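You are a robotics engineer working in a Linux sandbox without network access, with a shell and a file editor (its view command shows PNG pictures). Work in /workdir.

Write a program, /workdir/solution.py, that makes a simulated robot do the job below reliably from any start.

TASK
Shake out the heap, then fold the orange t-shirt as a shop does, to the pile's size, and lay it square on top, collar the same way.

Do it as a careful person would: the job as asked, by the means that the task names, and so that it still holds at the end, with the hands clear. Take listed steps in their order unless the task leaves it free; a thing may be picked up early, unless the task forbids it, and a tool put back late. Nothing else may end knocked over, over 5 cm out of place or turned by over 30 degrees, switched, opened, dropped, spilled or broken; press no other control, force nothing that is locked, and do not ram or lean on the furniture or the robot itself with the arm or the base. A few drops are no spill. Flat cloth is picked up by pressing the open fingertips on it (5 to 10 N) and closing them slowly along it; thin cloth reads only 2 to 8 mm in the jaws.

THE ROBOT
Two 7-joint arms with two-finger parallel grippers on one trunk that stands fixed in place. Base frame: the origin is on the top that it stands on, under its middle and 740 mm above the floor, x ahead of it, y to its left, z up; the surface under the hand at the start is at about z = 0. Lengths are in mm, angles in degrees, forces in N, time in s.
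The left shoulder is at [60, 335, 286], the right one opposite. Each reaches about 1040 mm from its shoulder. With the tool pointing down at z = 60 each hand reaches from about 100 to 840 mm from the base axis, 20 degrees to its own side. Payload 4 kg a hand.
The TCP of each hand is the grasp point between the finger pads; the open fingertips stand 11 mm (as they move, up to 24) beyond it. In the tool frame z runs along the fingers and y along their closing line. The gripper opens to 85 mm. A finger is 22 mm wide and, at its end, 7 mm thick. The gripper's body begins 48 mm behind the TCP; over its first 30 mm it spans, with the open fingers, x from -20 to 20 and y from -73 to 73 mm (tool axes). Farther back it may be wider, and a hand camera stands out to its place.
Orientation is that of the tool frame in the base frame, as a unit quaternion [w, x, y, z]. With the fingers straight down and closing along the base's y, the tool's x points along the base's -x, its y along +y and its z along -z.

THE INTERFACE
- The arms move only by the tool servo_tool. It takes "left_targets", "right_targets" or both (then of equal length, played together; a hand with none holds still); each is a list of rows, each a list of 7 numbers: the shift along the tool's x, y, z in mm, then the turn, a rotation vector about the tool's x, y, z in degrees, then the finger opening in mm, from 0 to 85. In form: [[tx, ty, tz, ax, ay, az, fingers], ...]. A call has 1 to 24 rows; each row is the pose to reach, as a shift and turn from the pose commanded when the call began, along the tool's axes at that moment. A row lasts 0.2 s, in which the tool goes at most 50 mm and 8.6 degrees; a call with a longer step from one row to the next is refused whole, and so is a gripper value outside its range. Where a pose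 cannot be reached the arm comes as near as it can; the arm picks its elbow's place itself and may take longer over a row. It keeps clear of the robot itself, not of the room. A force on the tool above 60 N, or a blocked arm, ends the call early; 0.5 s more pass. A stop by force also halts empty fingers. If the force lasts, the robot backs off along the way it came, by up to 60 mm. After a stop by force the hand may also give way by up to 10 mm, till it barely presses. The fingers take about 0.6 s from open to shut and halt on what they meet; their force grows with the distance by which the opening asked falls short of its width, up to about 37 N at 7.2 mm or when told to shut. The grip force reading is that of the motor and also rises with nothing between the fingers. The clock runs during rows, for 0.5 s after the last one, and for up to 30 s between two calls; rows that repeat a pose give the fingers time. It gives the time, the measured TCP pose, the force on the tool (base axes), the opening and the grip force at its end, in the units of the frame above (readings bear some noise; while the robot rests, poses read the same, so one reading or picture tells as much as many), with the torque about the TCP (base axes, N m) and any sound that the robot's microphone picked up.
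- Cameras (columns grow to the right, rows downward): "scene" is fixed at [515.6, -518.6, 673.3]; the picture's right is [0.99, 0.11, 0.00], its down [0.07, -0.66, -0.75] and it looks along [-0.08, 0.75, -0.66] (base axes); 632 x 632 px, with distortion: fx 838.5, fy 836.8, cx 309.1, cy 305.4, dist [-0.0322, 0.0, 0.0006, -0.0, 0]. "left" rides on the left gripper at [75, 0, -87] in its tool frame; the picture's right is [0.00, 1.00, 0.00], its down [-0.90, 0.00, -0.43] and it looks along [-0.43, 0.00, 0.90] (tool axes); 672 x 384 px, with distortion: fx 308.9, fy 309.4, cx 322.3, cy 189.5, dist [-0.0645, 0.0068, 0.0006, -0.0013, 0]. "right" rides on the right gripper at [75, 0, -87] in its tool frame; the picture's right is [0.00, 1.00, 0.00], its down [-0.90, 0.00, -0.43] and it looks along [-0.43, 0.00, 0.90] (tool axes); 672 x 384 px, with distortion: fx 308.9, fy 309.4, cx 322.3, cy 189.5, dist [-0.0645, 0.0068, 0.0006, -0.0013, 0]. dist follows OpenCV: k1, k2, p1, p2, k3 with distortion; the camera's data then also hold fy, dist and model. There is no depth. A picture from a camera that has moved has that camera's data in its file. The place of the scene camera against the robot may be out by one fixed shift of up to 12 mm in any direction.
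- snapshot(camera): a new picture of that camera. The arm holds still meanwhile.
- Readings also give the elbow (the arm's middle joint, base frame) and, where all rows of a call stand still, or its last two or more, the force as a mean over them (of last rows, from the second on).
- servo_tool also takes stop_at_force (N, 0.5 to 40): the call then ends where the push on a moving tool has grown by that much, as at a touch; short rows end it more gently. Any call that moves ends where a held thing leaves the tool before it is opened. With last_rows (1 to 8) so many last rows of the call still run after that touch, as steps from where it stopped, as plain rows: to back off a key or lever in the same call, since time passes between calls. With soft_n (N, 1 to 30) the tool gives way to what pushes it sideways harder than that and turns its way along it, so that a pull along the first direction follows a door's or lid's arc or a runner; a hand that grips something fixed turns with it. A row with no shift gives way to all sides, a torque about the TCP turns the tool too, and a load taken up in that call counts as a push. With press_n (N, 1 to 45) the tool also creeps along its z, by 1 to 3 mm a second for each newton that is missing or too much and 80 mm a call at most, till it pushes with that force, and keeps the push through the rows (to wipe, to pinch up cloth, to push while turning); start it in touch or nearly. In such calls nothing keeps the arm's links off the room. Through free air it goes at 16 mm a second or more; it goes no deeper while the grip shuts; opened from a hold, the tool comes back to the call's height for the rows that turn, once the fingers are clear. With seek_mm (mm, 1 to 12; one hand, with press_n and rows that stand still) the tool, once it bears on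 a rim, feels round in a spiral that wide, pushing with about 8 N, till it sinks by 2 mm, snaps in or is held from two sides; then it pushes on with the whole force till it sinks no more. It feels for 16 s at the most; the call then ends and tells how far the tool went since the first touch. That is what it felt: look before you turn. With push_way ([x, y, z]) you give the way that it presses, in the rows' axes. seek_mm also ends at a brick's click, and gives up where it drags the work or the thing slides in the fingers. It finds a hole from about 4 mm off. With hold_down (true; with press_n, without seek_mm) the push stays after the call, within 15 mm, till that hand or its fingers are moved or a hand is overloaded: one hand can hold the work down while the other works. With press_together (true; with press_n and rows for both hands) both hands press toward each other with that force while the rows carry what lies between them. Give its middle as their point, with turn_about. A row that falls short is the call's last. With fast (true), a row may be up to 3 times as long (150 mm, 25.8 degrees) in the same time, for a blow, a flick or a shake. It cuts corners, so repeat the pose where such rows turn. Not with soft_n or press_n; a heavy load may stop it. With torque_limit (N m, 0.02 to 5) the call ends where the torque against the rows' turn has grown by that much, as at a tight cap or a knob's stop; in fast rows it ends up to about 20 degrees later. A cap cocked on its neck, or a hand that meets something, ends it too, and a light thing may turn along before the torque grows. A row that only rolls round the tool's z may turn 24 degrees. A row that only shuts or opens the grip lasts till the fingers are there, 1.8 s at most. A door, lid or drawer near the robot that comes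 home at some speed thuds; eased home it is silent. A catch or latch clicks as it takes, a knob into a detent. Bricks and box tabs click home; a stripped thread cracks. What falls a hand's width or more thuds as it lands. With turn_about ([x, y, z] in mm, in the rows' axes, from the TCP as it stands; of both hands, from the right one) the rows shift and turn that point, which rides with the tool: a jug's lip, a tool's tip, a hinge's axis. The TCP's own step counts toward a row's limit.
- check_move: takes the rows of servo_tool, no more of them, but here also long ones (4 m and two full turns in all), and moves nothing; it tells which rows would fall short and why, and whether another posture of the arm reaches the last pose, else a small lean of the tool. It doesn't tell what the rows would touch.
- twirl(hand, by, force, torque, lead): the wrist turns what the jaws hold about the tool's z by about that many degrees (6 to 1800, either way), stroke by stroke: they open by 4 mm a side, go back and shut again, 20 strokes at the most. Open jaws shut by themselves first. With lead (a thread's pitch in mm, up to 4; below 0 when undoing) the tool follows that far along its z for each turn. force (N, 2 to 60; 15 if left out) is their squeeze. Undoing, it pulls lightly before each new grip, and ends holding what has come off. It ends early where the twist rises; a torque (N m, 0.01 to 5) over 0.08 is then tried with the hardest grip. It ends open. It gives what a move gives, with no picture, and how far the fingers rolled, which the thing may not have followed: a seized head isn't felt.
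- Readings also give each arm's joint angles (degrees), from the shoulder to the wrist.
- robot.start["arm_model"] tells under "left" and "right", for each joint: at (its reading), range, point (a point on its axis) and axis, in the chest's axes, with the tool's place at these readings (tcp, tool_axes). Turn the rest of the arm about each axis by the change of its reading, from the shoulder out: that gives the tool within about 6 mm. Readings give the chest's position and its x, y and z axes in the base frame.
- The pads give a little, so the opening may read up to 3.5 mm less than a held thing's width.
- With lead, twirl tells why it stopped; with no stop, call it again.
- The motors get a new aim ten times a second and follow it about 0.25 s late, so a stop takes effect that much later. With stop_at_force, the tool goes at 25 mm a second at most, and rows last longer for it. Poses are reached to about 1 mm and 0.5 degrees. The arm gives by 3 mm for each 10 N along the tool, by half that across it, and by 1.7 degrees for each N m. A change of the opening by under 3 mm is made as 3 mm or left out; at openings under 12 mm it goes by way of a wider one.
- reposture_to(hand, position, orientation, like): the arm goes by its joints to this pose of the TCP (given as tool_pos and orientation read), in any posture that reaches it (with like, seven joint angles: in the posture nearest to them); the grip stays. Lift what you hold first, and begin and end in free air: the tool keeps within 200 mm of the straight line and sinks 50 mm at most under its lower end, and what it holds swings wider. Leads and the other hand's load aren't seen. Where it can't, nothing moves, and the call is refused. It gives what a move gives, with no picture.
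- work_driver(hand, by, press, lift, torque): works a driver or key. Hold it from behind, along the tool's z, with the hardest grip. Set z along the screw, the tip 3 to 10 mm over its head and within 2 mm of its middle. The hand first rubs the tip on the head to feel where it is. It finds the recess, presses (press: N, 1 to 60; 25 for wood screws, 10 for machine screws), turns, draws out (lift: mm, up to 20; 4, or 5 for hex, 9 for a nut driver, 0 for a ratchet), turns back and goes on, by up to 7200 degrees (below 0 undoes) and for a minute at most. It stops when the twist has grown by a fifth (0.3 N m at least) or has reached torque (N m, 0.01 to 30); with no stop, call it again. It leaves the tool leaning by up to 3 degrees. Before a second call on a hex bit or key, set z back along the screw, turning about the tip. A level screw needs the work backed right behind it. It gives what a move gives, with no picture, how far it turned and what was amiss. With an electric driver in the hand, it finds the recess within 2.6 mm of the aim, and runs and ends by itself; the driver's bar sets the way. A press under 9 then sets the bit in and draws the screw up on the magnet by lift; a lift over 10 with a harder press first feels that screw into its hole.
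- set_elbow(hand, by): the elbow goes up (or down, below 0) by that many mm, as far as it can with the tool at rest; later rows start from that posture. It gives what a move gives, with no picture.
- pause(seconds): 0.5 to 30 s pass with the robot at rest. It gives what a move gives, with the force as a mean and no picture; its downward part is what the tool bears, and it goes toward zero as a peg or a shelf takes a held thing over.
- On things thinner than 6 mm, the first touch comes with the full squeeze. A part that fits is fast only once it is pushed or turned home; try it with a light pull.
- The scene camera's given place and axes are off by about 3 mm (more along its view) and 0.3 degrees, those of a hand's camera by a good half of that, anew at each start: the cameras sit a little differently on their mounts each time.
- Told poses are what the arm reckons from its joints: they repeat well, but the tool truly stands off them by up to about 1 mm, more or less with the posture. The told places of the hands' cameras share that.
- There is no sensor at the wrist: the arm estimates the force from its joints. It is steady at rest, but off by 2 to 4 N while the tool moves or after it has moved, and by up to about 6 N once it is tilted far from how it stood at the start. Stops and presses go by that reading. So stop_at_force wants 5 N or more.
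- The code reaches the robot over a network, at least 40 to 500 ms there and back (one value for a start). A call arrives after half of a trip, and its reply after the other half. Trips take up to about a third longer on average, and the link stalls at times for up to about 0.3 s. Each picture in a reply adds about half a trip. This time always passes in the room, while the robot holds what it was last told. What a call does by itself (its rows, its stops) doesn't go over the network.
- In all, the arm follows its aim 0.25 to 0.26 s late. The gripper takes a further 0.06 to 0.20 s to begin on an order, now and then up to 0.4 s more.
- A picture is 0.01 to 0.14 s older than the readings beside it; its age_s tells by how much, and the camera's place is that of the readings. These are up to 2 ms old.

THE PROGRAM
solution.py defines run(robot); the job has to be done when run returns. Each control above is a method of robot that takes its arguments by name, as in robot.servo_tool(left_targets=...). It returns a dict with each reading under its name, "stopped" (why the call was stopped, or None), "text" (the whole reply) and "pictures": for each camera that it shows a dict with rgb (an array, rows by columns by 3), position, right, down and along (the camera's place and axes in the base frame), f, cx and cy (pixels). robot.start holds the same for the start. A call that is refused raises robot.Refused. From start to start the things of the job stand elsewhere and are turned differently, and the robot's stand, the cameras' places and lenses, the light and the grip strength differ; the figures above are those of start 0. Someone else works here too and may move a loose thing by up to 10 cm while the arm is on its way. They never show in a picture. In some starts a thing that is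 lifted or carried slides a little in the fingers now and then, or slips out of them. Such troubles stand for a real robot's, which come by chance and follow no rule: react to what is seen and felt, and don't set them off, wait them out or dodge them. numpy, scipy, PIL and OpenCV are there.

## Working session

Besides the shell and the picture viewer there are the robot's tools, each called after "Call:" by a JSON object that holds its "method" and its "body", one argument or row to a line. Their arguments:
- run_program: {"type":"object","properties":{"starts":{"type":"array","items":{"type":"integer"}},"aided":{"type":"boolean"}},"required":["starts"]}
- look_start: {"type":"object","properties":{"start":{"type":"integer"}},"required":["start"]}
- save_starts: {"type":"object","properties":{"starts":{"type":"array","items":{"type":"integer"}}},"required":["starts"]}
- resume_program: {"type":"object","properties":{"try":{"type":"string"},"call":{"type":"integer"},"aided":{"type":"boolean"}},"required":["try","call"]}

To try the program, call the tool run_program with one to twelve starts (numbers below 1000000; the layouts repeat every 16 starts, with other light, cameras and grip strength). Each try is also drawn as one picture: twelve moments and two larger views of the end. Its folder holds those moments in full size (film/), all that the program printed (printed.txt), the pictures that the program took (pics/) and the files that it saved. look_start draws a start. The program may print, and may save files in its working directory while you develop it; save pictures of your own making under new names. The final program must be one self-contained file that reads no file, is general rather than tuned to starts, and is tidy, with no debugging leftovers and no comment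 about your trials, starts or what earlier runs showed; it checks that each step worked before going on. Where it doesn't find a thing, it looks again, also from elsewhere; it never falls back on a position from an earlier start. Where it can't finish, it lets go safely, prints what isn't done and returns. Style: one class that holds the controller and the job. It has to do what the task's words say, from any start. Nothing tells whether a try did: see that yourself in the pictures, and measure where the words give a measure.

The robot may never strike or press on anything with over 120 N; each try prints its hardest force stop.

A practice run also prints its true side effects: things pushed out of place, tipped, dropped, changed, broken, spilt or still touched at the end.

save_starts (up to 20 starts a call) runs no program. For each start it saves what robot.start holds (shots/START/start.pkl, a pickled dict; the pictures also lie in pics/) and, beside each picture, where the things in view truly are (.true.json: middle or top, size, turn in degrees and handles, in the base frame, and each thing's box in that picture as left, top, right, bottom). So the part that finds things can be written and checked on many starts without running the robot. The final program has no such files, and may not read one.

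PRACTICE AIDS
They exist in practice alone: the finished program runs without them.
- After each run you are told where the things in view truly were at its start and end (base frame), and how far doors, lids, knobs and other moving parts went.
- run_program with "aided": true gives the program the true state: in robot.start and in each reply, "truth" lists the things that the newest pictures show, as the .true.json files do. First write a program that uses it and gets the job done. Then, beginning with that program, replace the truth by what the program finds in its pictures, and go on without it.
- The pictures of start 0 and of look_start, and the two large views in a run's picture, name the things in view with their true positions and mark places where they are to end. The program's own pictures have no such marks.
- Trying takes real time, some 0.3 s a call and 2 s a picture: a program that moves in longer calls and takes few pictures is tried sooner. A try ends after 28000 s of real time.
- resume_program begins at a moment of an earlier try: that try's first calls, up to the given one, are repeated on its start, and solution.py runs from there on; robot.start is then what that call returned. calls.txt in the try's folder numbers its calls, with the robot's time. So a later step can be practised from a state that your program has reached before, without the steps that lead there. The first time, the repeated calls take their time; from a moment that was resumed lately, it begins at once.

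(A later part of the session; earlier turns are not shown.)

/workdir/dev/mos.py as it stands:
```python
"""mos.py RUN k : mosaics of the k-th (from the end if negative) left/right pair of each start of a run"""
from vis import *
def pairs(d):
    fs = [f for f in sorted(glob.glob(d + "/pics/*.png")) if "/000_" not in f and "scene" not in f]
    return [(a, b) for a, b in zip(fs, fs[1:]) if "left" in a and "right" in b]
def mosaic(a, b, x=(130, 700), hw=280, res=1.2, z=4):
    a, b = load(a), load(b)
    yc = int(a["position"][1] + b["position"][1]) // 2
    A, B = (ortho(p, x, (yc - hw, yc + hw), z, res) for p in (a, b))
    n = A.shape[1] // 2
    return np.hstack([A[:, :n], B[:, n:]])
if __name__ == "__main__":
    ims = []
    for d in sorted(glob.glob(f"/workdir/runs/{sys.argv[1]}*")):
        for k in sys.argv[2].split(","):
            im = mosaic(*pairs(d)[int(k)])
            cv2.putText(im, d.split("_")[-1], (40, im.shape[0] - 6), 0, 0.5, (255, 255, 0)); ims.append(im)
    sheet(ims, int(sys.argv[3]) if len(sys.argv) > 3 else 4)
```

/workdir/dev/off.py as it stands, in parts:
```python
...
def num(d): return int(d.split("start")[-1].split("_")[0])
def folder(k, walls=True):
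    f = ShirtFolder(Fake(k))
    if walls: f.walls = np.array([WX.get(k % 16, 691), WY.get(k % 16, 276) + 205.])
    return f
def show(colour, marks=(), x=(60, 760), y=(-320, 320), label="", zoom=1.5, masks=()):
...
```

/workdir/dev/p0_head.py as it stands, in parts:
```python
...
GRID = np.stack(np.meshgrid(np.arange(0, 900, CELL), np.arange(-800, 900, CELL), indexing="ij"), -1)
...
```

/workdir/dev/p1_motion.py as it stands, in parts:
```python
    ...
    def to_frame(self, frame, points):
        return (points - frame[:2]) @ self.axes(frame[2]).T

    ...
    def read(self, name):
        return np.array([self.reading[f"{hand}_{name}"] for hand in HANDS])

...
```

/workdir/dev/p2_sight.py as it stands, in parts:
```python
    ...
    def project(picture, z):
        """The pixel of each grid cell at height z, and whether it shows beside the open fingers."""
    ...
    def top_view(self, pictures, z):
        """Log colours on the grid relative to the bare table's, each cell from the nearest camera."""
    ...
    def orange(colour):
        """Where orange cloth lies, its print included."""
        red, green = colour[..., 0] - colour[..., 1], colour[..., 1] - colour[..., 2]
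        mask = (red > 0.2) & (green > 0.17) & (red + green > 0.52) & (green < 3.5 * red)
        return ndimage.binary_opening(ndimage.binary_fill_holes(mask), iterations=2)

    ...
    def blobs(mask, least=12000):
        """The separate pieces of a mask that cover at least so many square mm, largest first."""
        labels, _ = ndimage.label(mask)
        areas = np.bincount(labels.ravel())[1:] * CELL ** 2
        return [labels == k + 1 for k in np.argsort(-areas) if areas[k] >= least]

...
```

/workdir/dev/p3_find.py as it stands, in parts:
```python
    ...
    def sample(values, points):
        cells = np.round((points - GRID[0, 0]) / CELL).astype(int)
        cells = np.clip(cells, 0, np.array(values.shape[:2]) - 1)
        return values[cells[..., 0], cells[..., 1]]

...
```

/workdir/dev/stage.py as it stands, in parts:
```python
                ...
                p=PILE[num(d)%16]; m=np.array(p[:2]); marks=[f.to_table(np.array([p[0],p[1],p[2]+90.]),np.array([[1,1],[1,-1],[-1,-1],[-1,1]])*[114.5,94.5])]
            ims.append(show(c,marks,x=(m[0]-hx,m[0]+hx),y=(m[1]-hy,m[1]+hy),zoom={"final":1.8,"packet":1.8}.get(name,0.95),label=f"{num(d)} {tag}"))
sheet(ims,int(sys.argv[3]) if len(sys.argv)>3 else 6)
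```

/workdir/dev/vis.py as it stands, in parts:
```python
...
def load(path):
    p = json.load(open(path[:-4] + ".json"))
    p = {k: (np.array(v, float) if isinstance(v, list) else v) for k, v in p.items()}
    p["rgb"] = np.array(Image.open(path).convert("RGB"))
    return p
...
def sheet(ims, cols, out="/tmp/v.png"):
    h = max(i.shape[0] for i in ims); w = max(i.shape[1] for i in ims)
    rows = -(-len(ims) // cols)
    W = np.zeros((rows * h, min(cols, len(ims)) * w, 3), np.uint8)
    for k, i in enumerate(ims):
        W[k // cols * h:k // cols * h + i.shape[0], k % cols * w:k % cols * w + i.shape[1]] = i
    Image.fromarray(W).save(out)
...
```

Call:
{"method": "run_program", "body": {
  "starts": [128,129,130,131,132,133,134,135,136,137,138,139]
}}

```text
start 128: the program ran to its end; ended at 184 s after 86 calls; force stops 0; side effects: none; picture: runs/018_start128/film.png
truly, at the start (base frame, mm): orange t-shirt middle [576.0, -36.0, 32.0], its own corners (two of the hem, then the upper outer ends) [[497.0, -29.0, 1.0], [570.0, -32.0, 1.0], [611.0, -141.0, 1.0], [532.0, 48.0, 1.0]], the middle of its top edge [656.0, -70.0, 5.0], 21% lying open; yellow plug middle [436.0, 276.0, 6.0], turned -179.0 degrees; yellow plug middle [394.0, 276.0, 6.0], turned -1.0 degrees; blue plug middle [361.0, 276.0, 6.0], turned -179.0 degrees; blue plug middle [319.0, 276.0, 6.0], turned -1.0 degrees; black plug middle [286.0, 276.0, 6.0], turned -179.0 degrees; folded orange t-shirt middle [269.0, -360.0, 31.0], turned -57.0 degrees; yellow lead middle [415.0, 358.0, 3.0]; folded orange t-shirt middle [274.0, -355.0, 10.0], turned -60.0 degrees; black plug middle [244.0, 276.0, 6.0], turned -1.0 degrees; blue lead middle [340.0, 358.0, 3.0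]; red plug middle [211.0, 276.0, 6.0], turned -179.0 degrees; black lead middle [265.0, 358.0, 3.0]; red plug middle [169.0, 276.0, 6.0], turned -1.0 degrees; red lead middle [190.0, 358.0, 3.0]
truly, at the end (base frame, mm): orange t-shirt middle [262.0, -361.0, 55.0], its own corners (two of the hem, then the upper outer ends) [[329.0, -299.0, 51.0], [359.0, -343.0, 52.0], [240.0, -345.0, 49.0], [312.0, -383.0, 62.0]], the middle of its top edge [357.0, -295.0, 43.0], 27% lying open; folded orange t-shirt middle [269.0, -360.0, 31.0], turned -57.0 degrees

start 129: the program ran to its end; ended at 200 s after 85 calls; force stops 0; side effects: none; picture: runs/018_start129/film.png
truly, at the start (base frame, mm): orange t-shirt middle [531.0, -15.0, 32.0], its own corners (two of the hem, then the upper outer ends) [[452.0, -10.0, 1.0], [525.0, -11.0, 1.0], [568.0, -119.0, 1.0], [486.0, 68.0, 1.0]], the middle of its top edge [612.0, -47.0, 5.0], 21% lying open; yellow plug middle [436.0, 276.0, 6.0], turned -179.0 degrees; yellow plug middle [394.0, 276.0, 6.0], turned -1.0 degrees; blue plug middle [361.0, 276.0, 6.0], turned -179.0 degrees; folded orange t-shirt middle [360.0, -370.0, 31.0], turned -71.0 degrees; blue plug middle [319.0, 276.0, 6.0], turned -1.0 degrees; folded orange t-shirt middle [369.0, -360.0, 10.0], turned -73.0 degrees; black plug middle [286.0, 276.0, 6.0], turned -179.0 degrees; yellow lead middle [415.0, 358.0, 3.0]; blue lead middle [340.0, 358.0, 3.0]; black lead middle [265.0, 358.0, 3.0]; red plug middle [169.0, 276.0, 6.0], turned -1.0 degrees
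truly, at the end (base frame, mm): orange t-shirt middle [356.0, -372.0, 56.0], its own corners (two of the hem, then the upper outer ends) [[440.0, -310.0, 46.0], [454.0, -374.0, 45.0], [334.0, -345.0, 52.0], [407.0, -389.0, 58.0]], the middle of its top edge [471.0, -344.0, 42.0], 26% lying open; folded orange t-shirt middle [360.0, -370.0, 31.0], turned -71.0 degrees; folded orange t-shirt middle [369.0, -360.0, 10.0], turned -73.0 degrees

start 130: the program ran to its end; ended at 206 s after 84 calls; force stops 0; side effects: none; picture: runs/018_start130/film.png
truly, at the start (base frame, mm): orange t-shirt middle [597.0, 95.0, 32.0], its own corners (two of the hem, then the upper outer ends) [[520.0, 117.0, 1.0], [592.0, 100.0, 1.0], [611.0, -15.0, 1.0], [570.0, 186.0, 1.0]], the middle of its top edge [669.0, 46.0, 5.0], 21% lying open; yellow plug middle [486.0, 326.0, 6.0], turned -179.0 degrees; yellow plug middle [444.0, 326.0, 6.0], turned -1.0 degrees; blue plug middle [411.0, 326.0, 6.0], turned -179.0 degrees; yellow lead middle [465.0, 408.0, 3.0]; blue plug middle [369.0, 326.0, 6.0], turned -1.0 degrees; blue lead middle [390.0, 408.0, 3.0]; folded orange t-shirt middle [346.0, -325.0, 31.0], turned -81.0 degrees; black plug middle [336.0, 326.0, 6.0], turned -179.0 degrees; folded orange t-shirt middle [357.0, -314.0, 10.0], turned -84.0 degrees; black plug middle [294.0, 326.0, 6.0], turned -1.0 degrees; black lead middle [315.0, 408.0, 3.0]; red plug middle [261.0, 326.0, 6.0], turned -179.0 degrees; red lead middle [240.0, 408.0, 3.0]; red plug middle [219.0, 326.0, 6.0], turned -1.0 degrees
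truly, at the end (base frame, mm): orange t-shirt middle [331.0, -326.0, 56.0], its own corners (two of the hem, then the upper outer ends) [[415.0, -303.0, 55.0], [429.0, -338.0, 55.0], [306.0, -306.0, 56.0], [356.0, -351.0, 56.0]], the middle of its top edge [449.0, -302.0, 44.0], 26% lying open; folded orange t-shirt middle [346.0, -325.0, 31.0], turned -81.0 degrees; folded orange t-shirt middle [357.0, -314.0, 10.0], turned -84.0 degrees

start 131: the program ran to its end; ended at 178 s after 86 calls; force stops 0; side effects: none; picture: runs/018_start131/film.png
truly, at the start (base frame, mm): orange t-shirt middle [562.0, -40.0, 32.0], its own corners (two of the hem, then the upper outer ends) [[483.0, -28.0, 1.0], [556.0, -35.0, 1.0], [590.0, -147.0, 1.0], [523.0, 47.0, 1.0]], the middle of its top edge [639.0, -78.0, 5.0], 21% lying open; yellow plug middle [394.0, 276.0, 6.0], turned -1.0 degrees; yellow plug middle [436.0, 276.0, 6.0], turned -179.0 degrees; blue plug middle [361.0, 276.0, 6.0], turned -179.0 degrees; blue plug middle [319.0, 276.0, 6.0], turned -1.0 degrees; black plug middle [286.0, 276.0, 6.0], turned -179.0 degrees; yellow lead middle [415.0, 358.0, 3.0]; blue lead middle [340.0, 358.0, 3.0]; black plug middle [244.0, 276.0, 6.0], turned -1.0 degrees; black lead middle [265.0, 358.0, 3.0]; red plug middle [211.0, 276.0, 6.0], turned -179.0 degrees; folded orange t-shirt middle [427.0, -438.0, 31.0], turned -86.0 degrees; red plug middle [169.0, 276.0, 6.0], turned -1.0 degrees; folded orange t-shirt middle [439.0, -431.0, 10.0], turned -88.0 degrees; red lead middle [190.0, 358.0, 3.0]
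truly, at the end (base frame, mm): orange t-shirt middle [420.0, -433.0, 55.0], its own corners (two of the hem, then the upper outer ends) [[508.0, -398.0, 56.0], [501.0, -449.0, 54.0], [417.0, -410.0, 47.0], [469.0, -437.0, 66.0]], the middle of its top edge [539.0, -422.0, 43.0], 28% lying open; folded orange t-shirt middle [427.0, -438.0, 31.0], turned -86.0 degrees

start 132: the program ran to its end; ended at 187 s after 85 calls; force stops 0; side effects: none; picture: runs/018_start132/film.png
truly, at the start (base frame, mm): orange t-shirt middle [557.0, -21.0, 32.0], its own corners (two of the hem, then the upper outer ends) [[478.0, -21.0, 1.0], [551.0, -17.0, 1.0], [602.0, -122.0, 1.0], [506.0, 59.0, 1.0]], the middle of its top edge [640.0, -48.0, 5.0], 21% lying open; yellow plug middle [436.0, 276.0, 6.0], turned -179.0 degrees; yellow plug middle [394.0, 276.0, 6.0], turned -1.0 degrees; blue plug middle [361.0, 276.0, 6.0], turned -179.0 degrees; blue plug middle [319.0, 276.0, 6.0], turned -1.0 degrees; black plug middle [286.0, 276.0, 6.0], turned -179.0 degrees; yellow lead middle [415.0, 358.0, 3.0]; black plug middle [244.0, 276.0, 6.0], turned -1.0 degrees; blue lead middle [340.0, 358.0, 3.0]; red plug middle [211.0, 276.0, 6.0], turned -179.0 degrees; black lead middle [265.0, 358.0, 3.0]; red plug middle [169.0, 276.0, 6.0], turned -1.0 degrees; folded orange t-shirt middle [298.0, -408.0, 31.0], turned -95.0 degrees; folded orange t-shirt middle [308.0, -409.0, 10.0], turned -97.0 degrees; red lead middle [190.0, 358.0, 3.0]
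truly, at the end (base frame, mm): orange t-shirt middle [290.0, -404.0, 56.0], its own corners (two of the hem, then the upper outer ends) [[391.0, -387.0, 47.0], [380.0, -443.0, 50.0], [296.0, -378.0, 46.0], [325.0, -412.0, 64.0]], the middle of its top edge [404.0, -409.0, 43.0], 26% lying open; folded orange t-shirt middle [298.0, -408.0, 31.0], turned -95.0 degrees; folded orange t-shirt middle [308.0, -409.0, 10.0], turned -97.0 degrees

start 133: the program ran to its end; ended at 173 s after 84 calls; force stops 0; side effects: none; picture: runs/018_start133/film.png
truly, at the start (base frame, mm): orange t-shirt middle [561.0, 63.0, 32.0], its own corners (two of the hem, then the upper outer ends) [[481.0, 55.0, 1.0], [554.0, 66.0, 1.0], [614.0, -34.0, 1.0], [503.0, 138.0, 1.0]], the middle of its top edge [645.0, 43.0, 5.0], 21% lying open; folded orange t-shirt middle [435.0, -417.0, 31.0], turned -105.0 degrees; folded orange t-shirt middle [444.0, -417.0, 10.0], turned -107.0 degrees; blue plug middle [319.0, 276.0, 6.0], turned -1.0 degrees; blue plug middle [361.0, 276.0, 6.0], turned -179.0 degrees; black plug middle [286.0, 276.0, 6.0], turned -179.0 degrees; yellow plug middle [394.0, 276.0, 6.0], turned -1.0 degrees; black plug middle [244.0, 276.0, 6.0], turned -1.0 degrees; yellow plug middle [436.0, 276.0, 6.0], turned -179.0 degrees; red plug middle [211.0, 276.0, 6.0], turned -179.0 degrees; blue lead middle [340.0, 358.0, 3.0]; yellow lead middle [415.0, 358.0, 3.0]; black lead middle [265.0, 358.0, 3.0]; red lead middle [190.0, 358.0, 3.0]
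truly, at the end (base frame, mm): orange t-shirt middle [426.0, -411.0, 55.0], its own corners (two of the hem, then the upper outer ends) [[517.0, -414.0, 56.0], [508.0, -464.0, 50.0], [424.0, -385.0, 46.0], [434.0, -435.0, 55.0]], the middle of its top edge [543.0, -441.0, 43.0], 28% lying open

start 134: the program ran to its end; ended at 188 s after 86 calls; force stops 0; side effects: none; picture: runs/018_start134/film.png
truly, at the start (base frame, mm): orange t-shirt middle [513.0, -63.0, 32.0], its own corners (two of the hem, then the upper outer ends) [[439.0, -92.0, 1.0], [506.0, -62.0, 1.0], [590.0, -142.0, 1.0], [437.0, -7.0, 1.0]], the middle of its top edge [600.0, -59.0, 5.0], 21% lying open; yellow plug middle [436.0, 226.0, 6.0], turned -179.0 degrees; yellow plug middle [394.0, 226.0, 6.0], turned -1.0 degrees; blue plug middle [361.0, 226.0, 6.0], turned -179.0 degrees; blue plug middle [319.0, 226.0, 6.0], turned -1.0 degrees; black plug middle [286.0, 226.0, 6.0], turned -179.0 degrees; yellow lead middle [415.0, 308.0, 3.0]; blue lead middle [340.0, 308.0, 3.0]; black plug middle [244.0, 226.0, 6.0], turned -1.0 degrees; folded orange t-shirt middle [288.0, -421.0, 31.0], turned -65.0 degrees; folded orange t-shirt middle [295.0, -415.0, 10.0], turned -68.0 degrees; red plug middle [211.0, 226.0, 6.0], turned -179.0 degrees; black lead middle [265.0, 308.0, 3.0]
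truly, at the end (base frame, mm): orange t-shirt middle [280.0, -417.0, 55.0], its own corners (two of the hem, then the upper outer ends) [[349.0, -354.0, 46.0], [376.0, -404.0, 54.0], [271.0, -398.0, 46.0], [316.0, -431.0, 55.0]], the middle of its top edge [393.0, -375.0, 42.0], 27% lying open; folded orange t-shirt middle [288.0, -421.0, 31.0], turned -65.0 degrees

start 135: the program ran to its end; ended at 214 s after 85 calls; force stops 0; side effects: none; picture: runs/018_start135/film.png
truly, at the start (base frame, mm): orange t-shirt middle [602.0, 296.0, 32.0], its own corners (two of the hem, then the upper outer ends) [[525.0, 273.0, 1.0], [594.0, 298.0, 1.0], [673.0, 211.0, 1.0], [530.0, 358.0, 1.0]], the middle of its top edge [689.0, 294.0, 5.0], 21% lying open; folded orange t-shirt middle [319.0, -172.0, 31.0], turned -100.0 degrees; folded orange t-shirt middle [329.0, -175.0, 10.0], turned -102.0 degrees; yellow plug middle [486.0, 526.0, 6.0], turned -179.0 degrees; yellow plug middle [444.0, 526.0, 6.0], turned -1.0 degrees; blue plug middle [411.0, 526.0, 6.0], turned -179.0 degrees; blue plug middle [369.0, 526.0, 6.0], turned -1.0 degrees; black plug middle [336.0, 526.0, 6.0], turned -179.0 degrees; yellow lead middle [465.0, 608.0, 3.0]; black plug middle [294.0, 526.0, 6.0], turned -1.0 degrees; blue lead middle [390.0, 608.0, 3.0]; red plug middle [261.0, 526.0, 6.0], turned -179.0 degrees; black lead middle [315.0, 608.0, 3.0]; red plug middle [219.0, 526.0, 6.0], turned -1.0 degrees
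truly, at the end (base frame, mm): orange t-shirt middle [318.0, -168.0, 55.0], its own corners (two of the hem, then the upper outer ends) [[412.0, -152.0, 52.0], [383.0, -219.0, 49.0], [320.0, -130.0, 51.0], [341.0, -220.0, 57.0]], the middle of its top edge [433.0, -188.0, 48.0], 27% lying open; folded orange t-shirt middle [319.0, -172.0, 31.0], turned -100.0 degrees

start 136: the program ran to its end; ended at 212 s after 89 calls; force stops 0; side effects: none; picture: runs/018_start136/film.png
truly, at the start (base frame, mm): orange t-shirt middle [470.0, 251.0, 32.0], its own corners (two of the hem, then the upper outer ends) [[393.0, 229.0, 1.0], [463.0, 253.0, 1.0], [540.0, 165.0, 1.0], [399.0, 314.0, 1.0]], the middle of its top edge [557.0, 247.0, 5.0], 20% lying open; folded orange t-shirt middle [310.0, -152.0, 31.0], turned -110.0 degrees; yellow plug middle [336.0, 476.0, 6.0], turned -179.0 degrees; folded orange t-shirt middle [319.0, -149.0, 10.0], turned -113.0 degrees; yellow plug middle [294.0, 476.0, 6.0], turned -1.0 degrees; yellow lead middle [315.0, 558.0, 3.0]; black plug middle [186.0, 476.0, 6.0], turned -179.0 degrees
truly, at the end (base frame, mm): orange t-shirt middle [305.0, -140.0, 57.0], its own corners (two of the hem, then the upper outer ends) [[402.0, -141.0, 45.0], [381.0, -190.0, 46.0], [304.0, -123.0, 51.0], [340.0, -154.0, 65.0]], the middle of its top edge [417.0, -173.0, 43.0], 27% lying open; folded orange t-shirt middle [312.0, -150.0, 31.0], turned -111.0 degrees

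start 137: the program ran to its end; ended at 208 s after 87 calls; force stops 0; side effects: none; picture: runs/018_start137/film.png
truly, at the start (base frame, mm): orange t-shirt middle [544.0, 249.0, 32.0], its own corners (two of the hem, then the upper outer ends) [[465.0, 255.0, 1.0], [538.0, 253.0, 1.0], [581.0, 144.0, 1.0], [499.0, 332.0, 1.0]], the middle of its top edge [624.0, 216.0, 5.0], 21% lying open; yellow plug middle [436.0, 476.0, 6.0], turned -179.0 degrees; yellow lead middle [415.0, 558.0, 3.0]; yellow plug middle [394.0, 476.0, 6.0], turned -1.0 degrees; blue plug middle [361.0, 476.0, 6.0], turned -179.0 degrees; blue lead middle [340.0, 558.0, 3.0]; folded orange t-shirt middle [396.0, -211.0, 31.0], turned -121.0 degrees; folded orange t-shirt middle [404.0, -208.0, 10.0], turned -123.0 degrees
truly, at the end (base frame, mm): orange t-shirt middle [389.0, -202.0, 56.0], its own corners (two of the hem, then the upper outer ends) [[478.0, -217.0, 46.0], [425.0, -271.0, 47.0], [397.0, -171.0, 46.0], [399.0, -237.0, 58.0]], the middle of its top edge [490.0, -263.0, 43.0], 27% lying open; folded orange t-shirt middle [396.0, -211.0, 31.0], turned -121.0 degrees

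start 138: the program ran to its end; ended at 206 s after 88 calls; force stops 0; side effects: none; picture: runs/018_start138/film.png
truly, at the start (base frame, mm): orange t-shirt middle [466.0, 149.0, 32.0], its own corners (two of the hem, then the upper outer ends) [[389.0, 168.0, 1.0], [461.0, 154.0, 1.0], [485.0, 40.0, 1.0], [436.0, 239.0, 1.0]], the middle of its top edge [540.0, 103.0, 5.0], 21% lying open; yellow plug middle [386.0, 426.0, 6.0], turned -179.0 degrees; folded orange t-shirt middle [331.0, -203.0, 31.0], turned -73.0 degrees; yellow plug middle [344.0, 426.0, 6.0], turned -1.0 degrees; yellow lead middle [365.0, 508.0, 3.0]; folded orange t-shirt middle [341.0, -192.0, 10.0], turned -76.0 degrees; blue plug middle [311.0, 426.0, 6.0], turned -179.0 degrees; blue plug middle [269.0, 426.0, 6.0], turned -1.0 degrees; blue lead middle [290.0, 508.0, 3.0]; black plug middle [236.0, 426.0, 6.0], turned -179.0 degrees; black lead middle [215.0, 508.0, 3.0]; black plug middle [194.0, 426.0, 6.0], turned -1.0 degrees
truly, at the end (base frame, mm): orange t-shirt middle [324.0, -208.0, 56.0], its own corners (two of the hem, then the upper outer ends) [[386.0, -133.0, 45.0], [416.0, -210.0, 45.0], [298.0, -186.0, 47.0], [367.0, -220.0, 55.0]], the middle of its top edge [444.0, -185.0, 43.0], 27% lying open; folded orange t-shirt middle [331.0, -203.0, 31.0], turned -73.0 degrees; folded orange t-shirt middle [341.0, -192.0, 10.0], turned -76.0 degrees

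start 139: the program ran to its end; ended at 170 s after 85 calls; force stops 0; side effects: none; picture: runs/018_start139/film.png
truly, at the start (base frame, mm): orange t-shirt middle [603.0, -19.0, 32.0], its own corners (two of the hem, then the upper outer ends) [[531.0, -52.0, 1.0], [596.0, -18.0, 1.0], [686.0, -93.0, 1.0], [524.0, 33.0, 1.0]], the middle of its top edge [690.0, -10.0, 5.0], 20% lying open; yellow plug middle [444.0, 226.0, 6.0], turned -1.0 degrees; blue plug middle [411.0, 226.0, 6.0], turned -179.0 degrees; yellow plug middle [486.0, 226.0, 6.0], turned -179.0 degrees; blue plug middle [369.0, 226.0, 6.0], turned -1.0 degrees; black plug middle [336.0, 226.0, 6.0], turned -179.0 degrees; black plug middle [294.0, 226.0, 6.0], turned -1.0 degrees; yellow lead middle [465.0, 308.0, 3.0]; blue lead middle [390.0, 308.0, 3.0]; red plug middle [261.0, 226.0, 6.0], turned -179.0 degrees; black lead middle [315.0, 308.0, 3.0]; red plug middle [219.0, 226.0, 6.0], turned -1.0 degrees; red lead middle [240.0, 308.0, 3.0]; folded orange t-shirt middle [463.0, -404.0, 31.0], turned -95.0 degrees; folded orange t-shirt middle [473.0, -406.0, 10.0], turned -98.0 degrees
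truly, at the end (base frame, mm): orange t-shirt middle [457.0, -397.0, 55.0], its own corners (two of the hem, then the upper outer ends) [[552.0, -370.0, 46.0], [536.0, -427.0, 55.0], [452.0, -377.0, 47.0], [495.0, -416.0, 52.0]], the middle of its top edge [576.0, -411.0, 42.0], 28% lying open; folded orange t-shirt middle [463.0, -404.0, 31.0], turned -95.0 degrees
```

```bash
cd /workdir/dev; python rep.py 018 | cut -c1-260; python stage.py 018 packet,final 6; ls ../runs/018_start128 ../runs/018_start128/film
```

```text
128 e h open 436x320 f f f f strip 170,177,182,172,166 | packet 226x196 w6.8/6.8 | final 6,5,-3,-1 <DONE>
129 e h open 440x308 f f f f strip 172,178,184,171,157 | packet 226x190 w7.1/7.1 | final 8,6,-4,-2 <DONE>
130 e h open 438x306 f f f f strip 166,173,178,168,158 | packet 223x189 w6.9/6.9 | final 6,5,-3,-4 <DONE>
131 e h open 439x302 f f f f strip 167,174,176,167,156 | packet 224x194 w6.4/6.8 | final 11,4,-1,3 <DONE>
132 e h open 440x306 f f f f strip 166,172,184,170,158 | packet 220x194 w6.8/7.2 | final 7,4,-3,-3 <DONE>
133 e h open 440x308 f f f f strip 174,186,192,180,178 | packet 228x200 w6.5/4.8 | final 11,5,-3,0 <DONE>
134 e h open 438x301 f f f f strip 170,176,182,176,168 | packet 224x188 w6.4/7.3 | final 12,7,0,-5 <DONE>
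135 e h open 436x310 f f f f strip 172,176,178,170,158 | packet 218x199 w6.8/6.8 | final 9,9,-5,-3 <DONE>
136 e h open 432x308 f f f f strip 163,168,180,168,160 | packet 223x188 w8.0/6.4 | final 13,7,1,3 <DONE>
137 e h open 437x304 f f f f strip 166,170,174,162,152 | packet 226x190 w7.3/6.6 | final 7,4,-2,-2 <DONE>
138 e h open 437x314 f f f f strip 178,186,192,190,170 | packet 223x201 w6.4/4.8 | final 12,5,-2,-5 <DONE>
139 e h open 441x306 f f f f strip 170,182,182,178,168 | packet 226x202 w6.7/7.1 | final 15,8,-3,-3 <DONE>
../runs/018_start128:
calls.txt
film
film.png
log.txt
pics
printed.txt
solution.py

../runs/018_start128/film:
00_0s.png
01_13s.png
02_25s.png
03_45s.png
04_56s.png
05_72s.png
06_86s.png
07_100s.png
08_116s.png
09_142s.png
10_165s.png
11_184s.png
```

View /tmp/v.png

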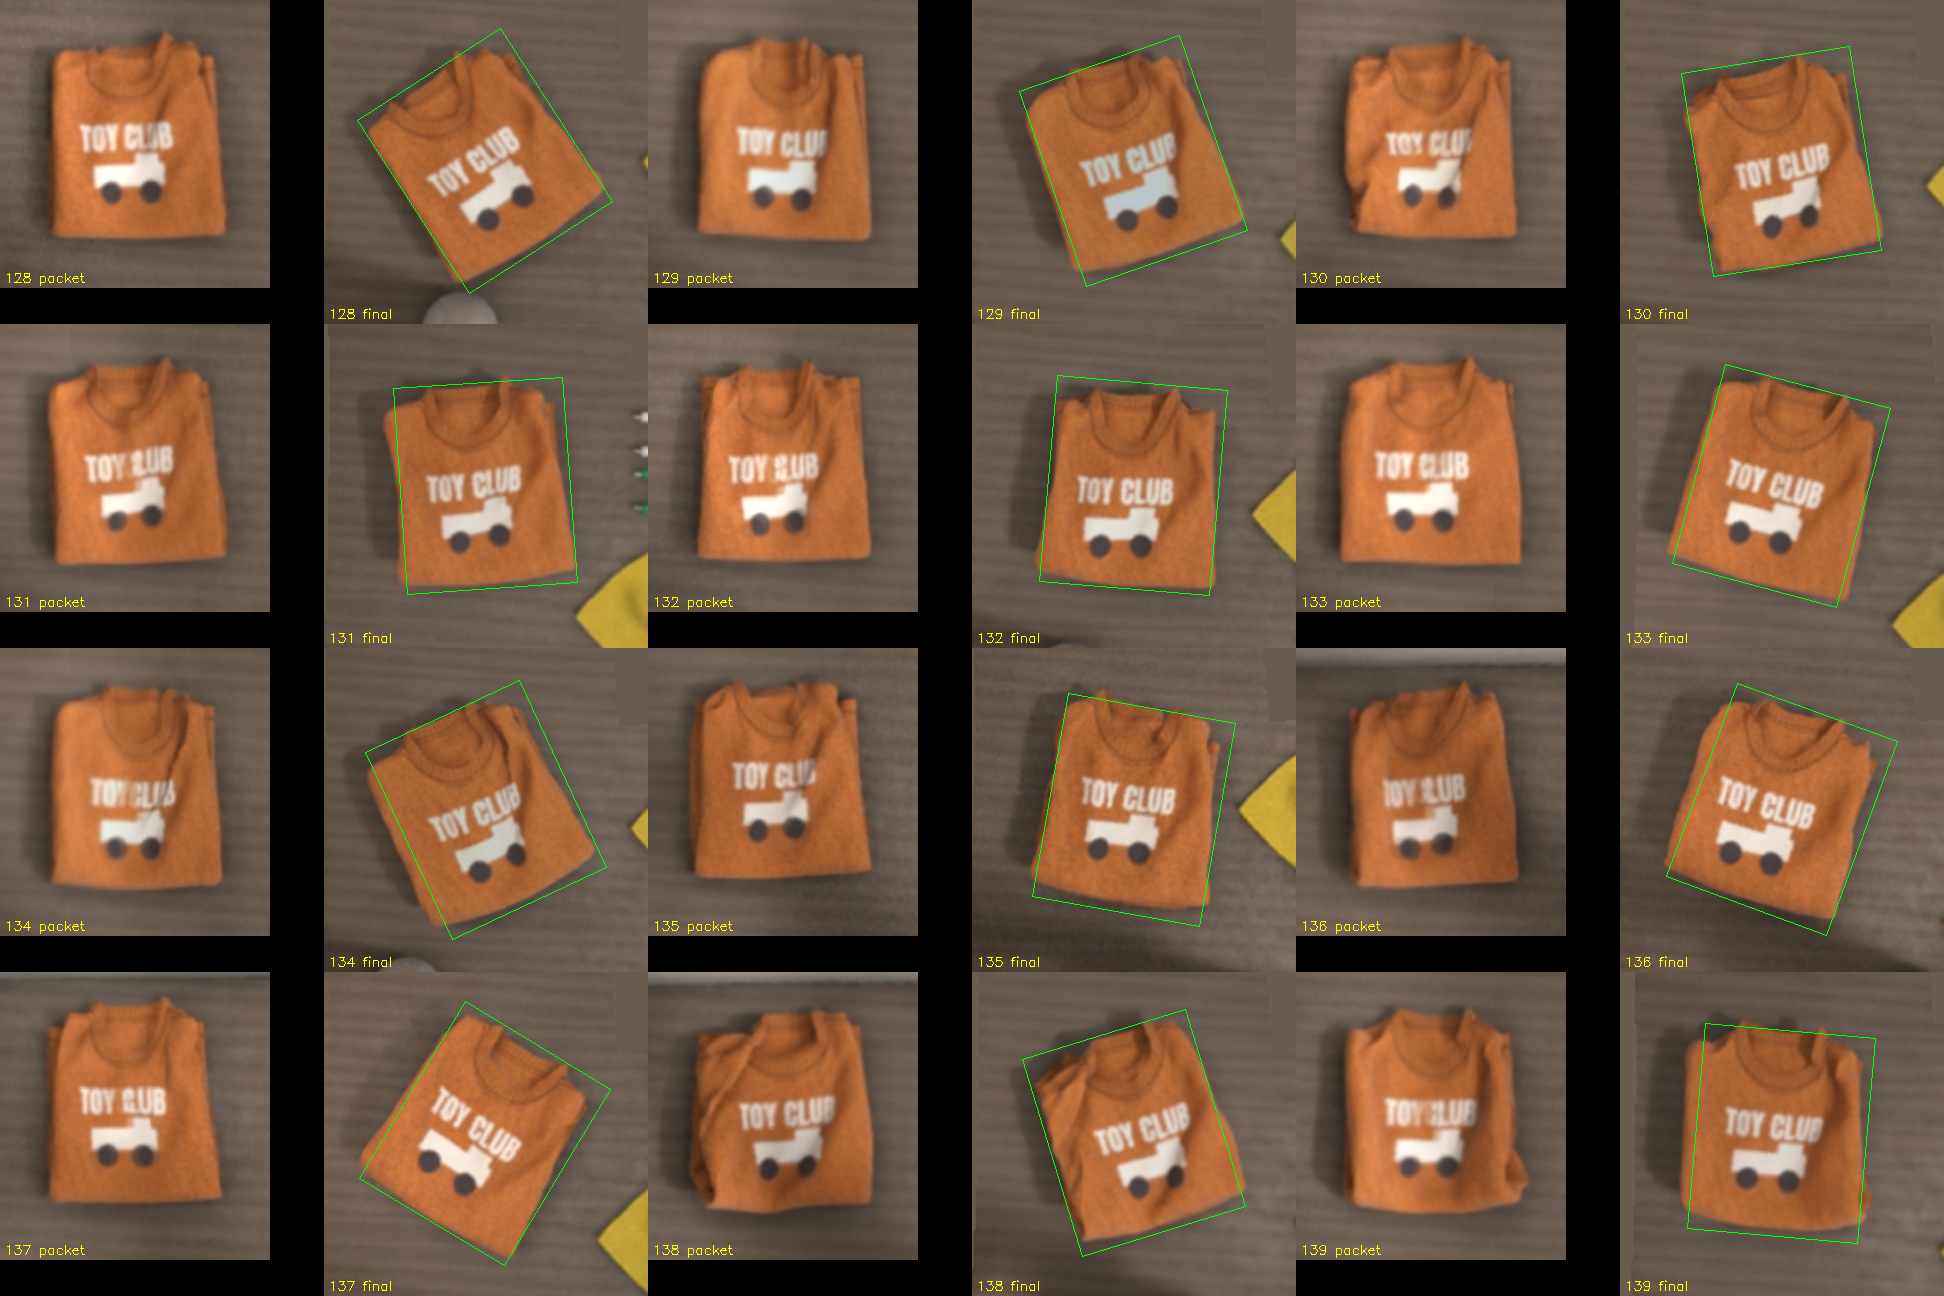

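```bash
cd /workdir/dev; python - <<'EOF'
import cv2
im=cv2.imread('../runs/018_start128/film.png'); print(im.shape); print(cv2.imread('../runs/018_start128/film/11_184s.png').shape)
EOF
cat sm.sh; cat hmap.py | head -60
```

```text
(1000, 1280, 3)
(400, 640, 3)
#!/bin/bash
# sm.sh RUN pattern
for d in /workdir/runs/$1*; do echo "== ${d##*_}"; grep -E "$2" $d/log.txt | sed -E 's/np.float64//g; s/array//g; s/hand out of reach, approached as far as the arm can//g; s/; the commanded pose is now the measured one//; s/\(1 is at the shoulder\)//g; s/ +/ /g; s/\[[0-9]+s t=/[/' | cut -c1-${3:-260}; done
"""hmap.py RUN tag [starts]: plane-sweep height maps"""
from off import *
import re
ims=[]
sel=sys.argv[3].split(",") if len(sys.argv)>3 else None
for d in sorted(glob.glob(f"/workdir/runs/{sys.argv[1]}*"),key=lambda d:(d.split("/")[-1][:3],num(d))):
    if sel and str(num(d)) not in sel: continue
    f=folder(num(d)); L=open(d+"/log.txt").read().split("\n")
    files=[x for x in sorted(glob.glob(d+"/pics/*.png")) if "/000_" not in x]
    n=0;hits=[]
    for l in L:
        if re.match(r"#\d+ snap",l): n+=1
        if l.startswith(sys.argv[2]+" "): hits.append(n)
    for n in hits:
        pics=[load(x) for x in files[n-2:n]]
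        m=np.mean([p["position"][:2] for p in pics],axis=0)
        zs=np.arange(-6,62,2.); C=[]
        for z in zs:
            g=[]
            for p in pics:
                u,v,_=f.project(p,z); a=np.log(cv2.remap(p["rgb"].astype(np.float32).mean(2),u,v,cv2.INTER_CUBIC).clip(1)); g.append(a-cv2.GaussianBlur(a,(0,0),2))
            B=lambda a:cv2.GaussianBlur(a,(0,0),5)
            C.append(B(g[0]*g[1])/np.sqrt(B(g[0]**2)*B(g[1]**2)+1e-12))
        h=zs[np.argmax(C,0)]
        c,_=f.top_view(pics,20); mask=f.orange(c)
        a=show(c,x=(m[0]-150,m[0]+150),y=(m[1]-140,m[1]+140),zoom=1.8,label=str(num(d)))
        col=cv2.applyColorMap((np.clip(h,0,60)*255/60).astype(np.uint8),cv2.COLORMAP_JET)[...,::-1]*mask[...,None]
        ims+= [a,show(np.log((col+1)/[105,92,80]),x=(m[0]-150,m[0]+150),y=(m[1]-140,m[1]+140),zoom=1.8,label="0 blue,30 green,60 red")]
sheet(ims,6)
```

View /workdir/runs/018_start138/film.png

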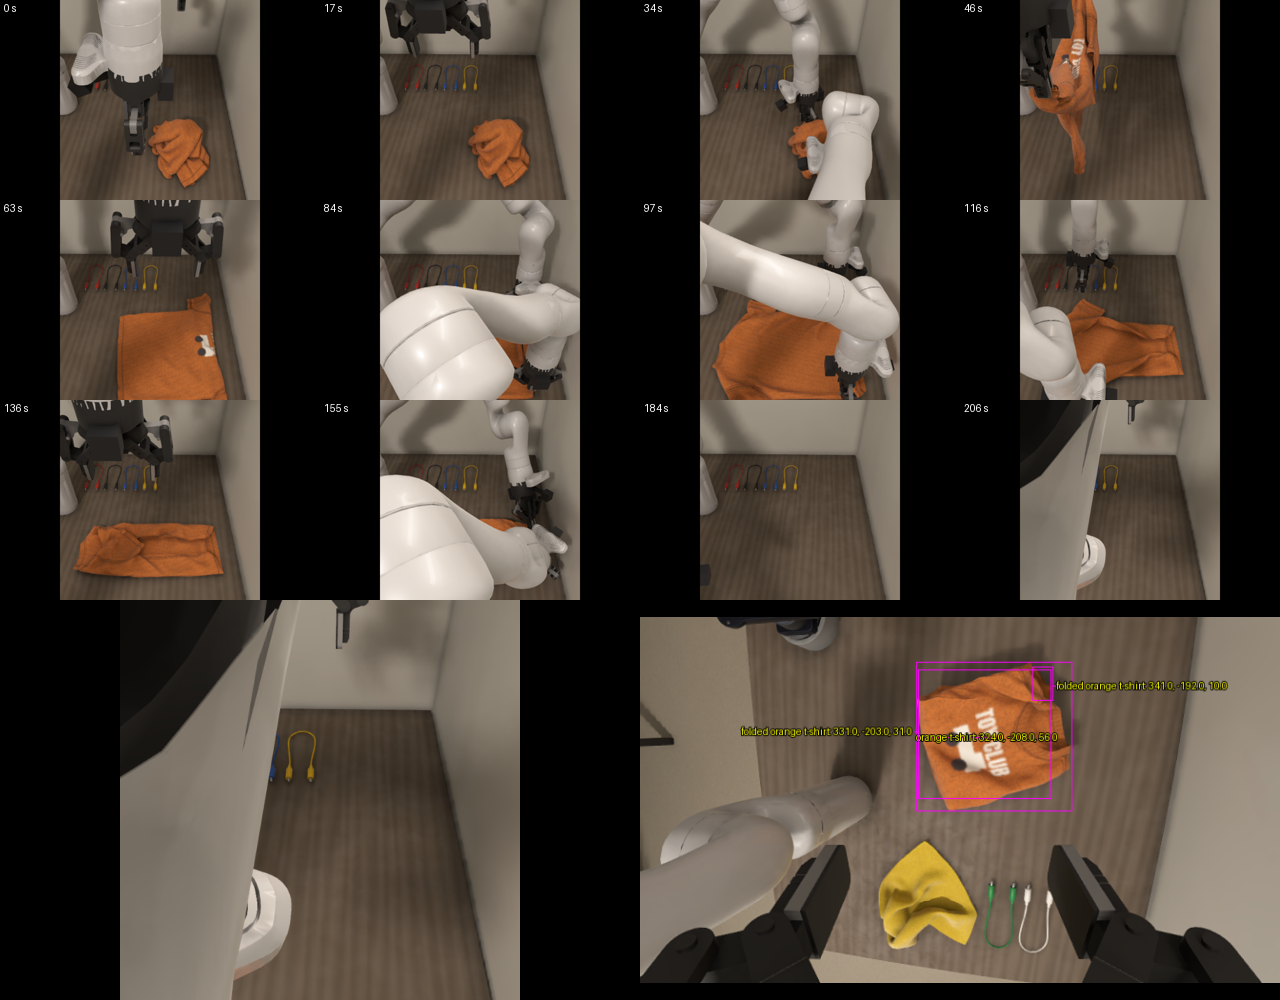

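```bash
cd /workdir/dev; sed -i 's/zoom={"final":1.8,"packet":1.8}.get(name,0.95)/zoom={"final":1.8,"packet":1.8}.get(name,float(__import__("os").environ.get("Z",0.95)))/' stage.py; Z=1.4 python stage.py 018 open,flap:1,strip 6 128,130,134,138,139,133
```

```text
(no output)
```

View /tmp/v.png

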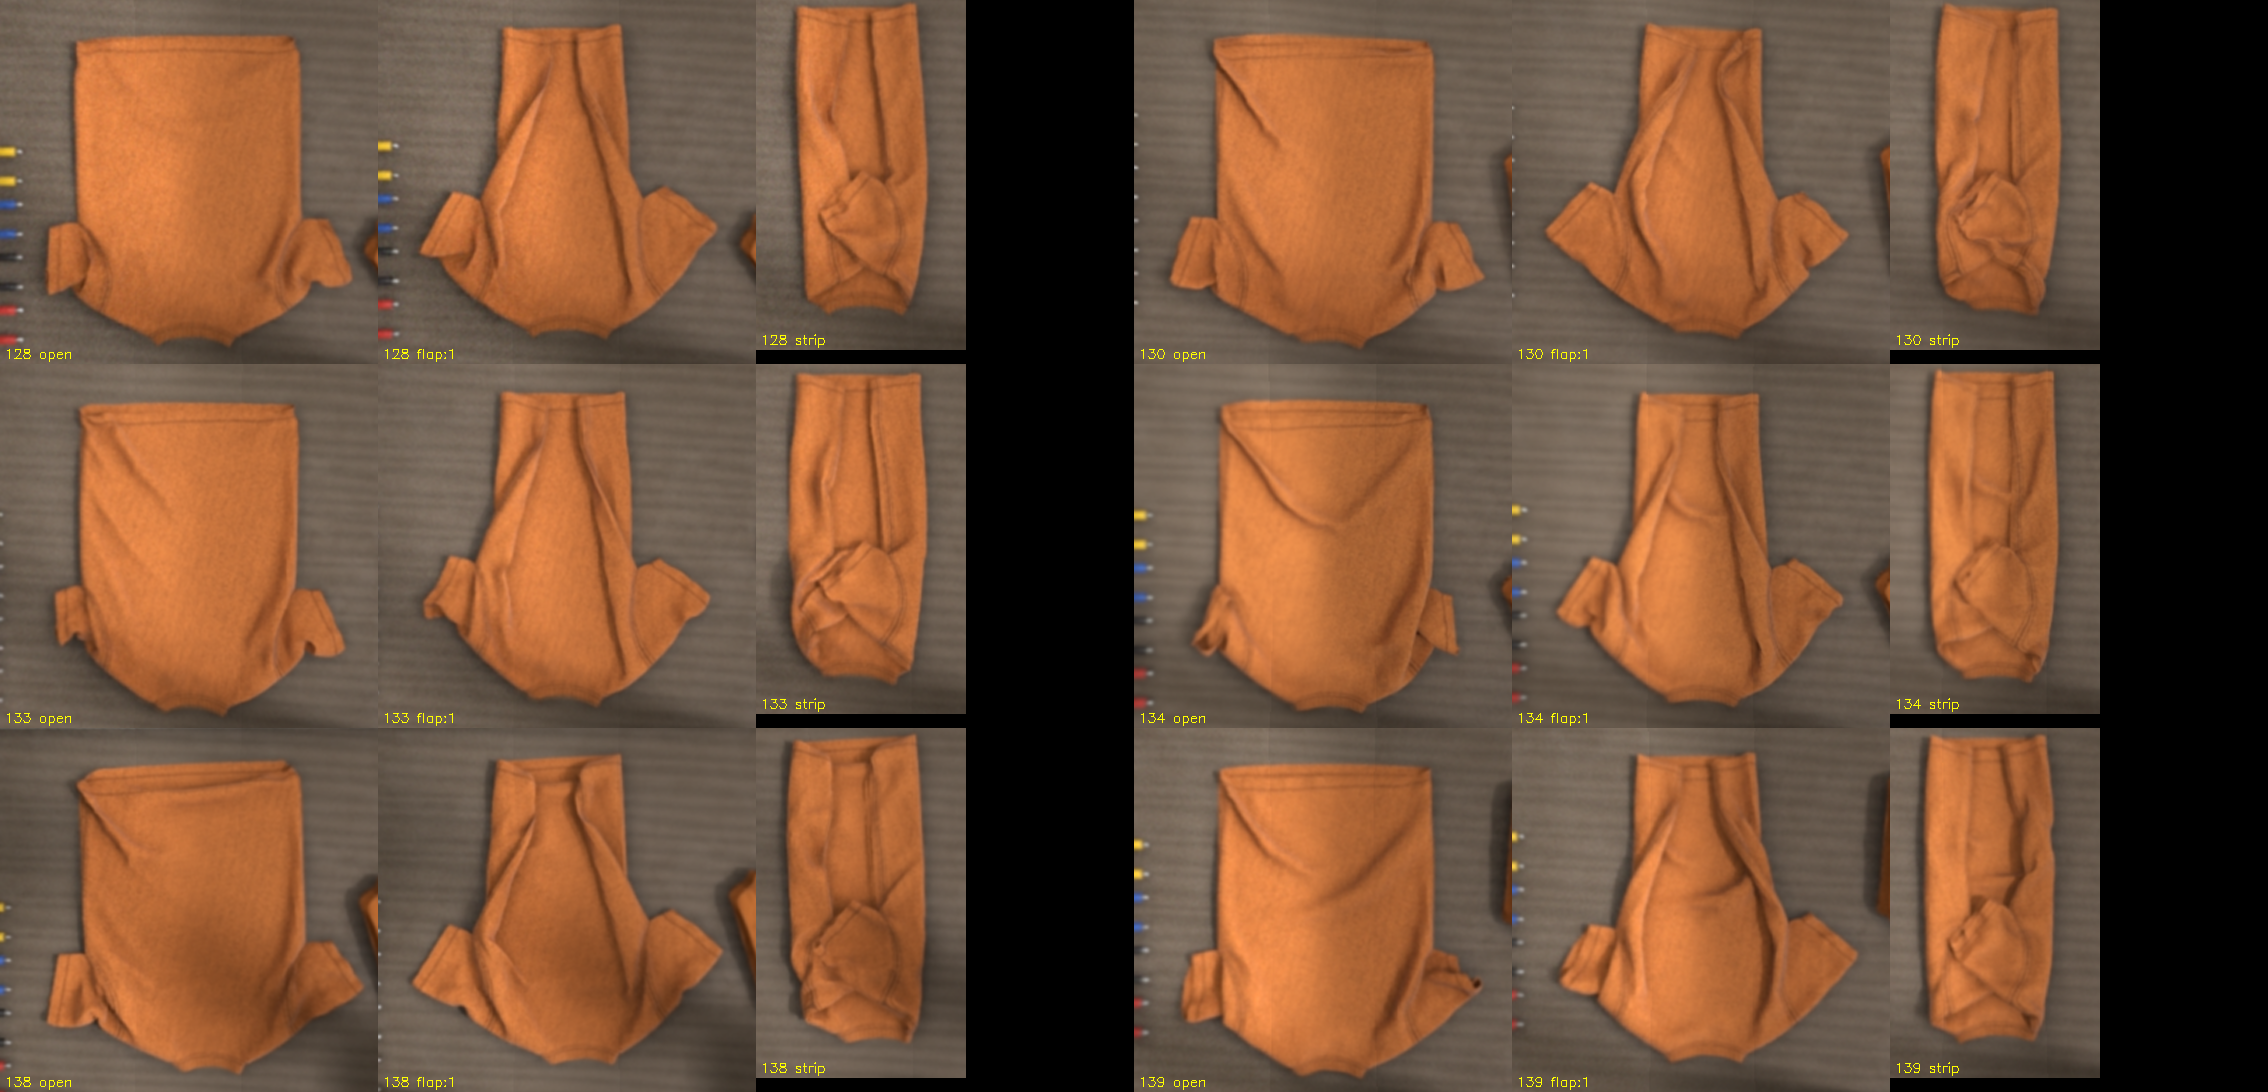

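```bash
cd /workdir/dev; cat > neat.py <<'EOF'
"""neat.py RUN [starts]: squareness and stereo heights of the packets"""
from off import *
import re
ims=[]
sel=sys.argv[2].split(",") if len(sys.argv)>2 else None
def heights(f,pics,zs):
    C=[]
    for z in zs:
        g=[]
        for p in pics:
            u,v,_=f.project(p,z); a=np.log(cv2.remap(p["rgb"].astype(np.float32).mean(2),u,v,cv2.INTER_CUBIC).clip(1)); g.append(a-cv2.GaussianBlur(a,(0,0),2))
        B=lambda a:cv2.GaussianBlur(a,(0,0),6)
        C.append(B(g[0]*g[1])/np.sqrt(B(g[0]**2)*B(g[1]**2)+1e-12))
    return zs[np.argmax(C,0)]
def one(d):
    f=folder(num(d)); L=open(d+"/log.txt").read().split("\n")
    files=[x for x in sorted(glob.glob(d+"/pics/*.png")) if "/000_" not in x]; n=0; out=[]
    for l in L:
        if re.match(r"#\d+ snap",l): n+=1
        if l.startswith("packet "):
            N=[float(x) for x in re.findall(r"-?\d+\.?\d*",l)]; fr=np.array(N[:3])
            pics=[load(x) for x in files[n-2:n]]; c,_=f.top_view(pics,12)
            m=[b for b in f.blobs(f.orange(c)) if f.sample(b,fr[:2])][0]; P=GRID[m].astype(np.float32)
            (_,(a,b),_)=cv2.minAreaRect(P); h=heights(f,pics,np.arange(0,56,2.)); H=h[ndimage.binary_erosion(m,iterations=4)]
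            q=f.to_frame(fr,P); hem=-N[5]
            w=[np.ptp(q[abs(q[:,0]-s)<2,1])+2 for s in (-80,0,70)]
            print(num(d),f"size {np.ptp(q,axis=0).round()+2} fill {m.sum()*4/(a+2)/(b+2):.3f} overhang {q[:,0].max()-hem:.0f} widths {np.round(w)} h50/95 {np.percentile(H,[50,95])} sd {H.std():.1f}")
            col=cv2.applyColorMap((np.clip(h,0,60)*255/60).astype(np.uint8),cv2.COLORMAP_JET)[...,::-1]*m[...,None]
            o=dict(x=(fr[0]-135,fr[0]+135),y=(fr[1]-125,fr[1]+125),zoom=1.6)
            out+=[show(c,label=str(num(d)),**o),show(np.log((col+1)/[105,92,80]),**o)]
    return out
for d in sorted(glob.glob(f"/workdir/runs/{sys.argv[1]}*"),key=lambda d:(d.split("/")[-1][:3],num(d))):
    if not sel or str(num(d)) in sel: ims+=one(d)
sheet(ims,8)
EOF
python neat.py 018
```

```text
128 size [226. 198.] fill 0.874 overhang 26 widths [196. 186. 180.] h50/95 [24. 50.] sd 11.7
129 size [224. 192.] fill 0.896 overhang 20 widths [192. 184. 178.] h50/95 [24. 48.] sd 10.3
130 size [223. 191.] fill 0.883 overhang 26 widths [182. 184. 176.] h50/95 [24. 50.] sd 10.4
131 size [225. 195.] fill 0.894 overhang 27 widths [190. 184. 178.] h50/95 [34. 44.] sd 12.5
132 size [221. 196.] fill 0.855 overhang 19 widths [192. 176. 174.] h50/95 [34. 54.] sd 14.3
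133 size [228. 202.] fill 0.890 overhang 33 widths [202. 196. 180.] h50/95 [26. 50.] sd 11.7
134 size [222. 190.] fill 0.909 overhang 18 widths [190. 180. 176.] h50/95 [36. 54.] sd 11.4
135 size [218. 201.] fill 0.885 overhang 22 widths [196. 186. 180.] h50/95 [28. 42.] sd 7.6
136 size [225. 190.] fill 0.873 overhang 27 widths [186. 176. 170.] h50/95 [40. 48.] sd 15.6
137 size [226. 192.] fill 0.878 overhang 33 widths [190. 176. 172.] h50/95 [36. 48.] sd 11.1
138 size [223. 203.] fill 0.865 overhang 22 widths [196. 196. 180.] h50/95 [12. 48.] sd 14.4
139 size [225. 204.] fill 0.854 overhang 27 widths [202. 188. 182.] h50/95 [32. 54.] sd 13.0/workdir/dev/neat.py:30: RuntimeWarning: divide by zero encountered in log
  out+=[show(c,label=str(num(d)),**o),show(np.log((col+1)/[105,92,80]),**o)]
```

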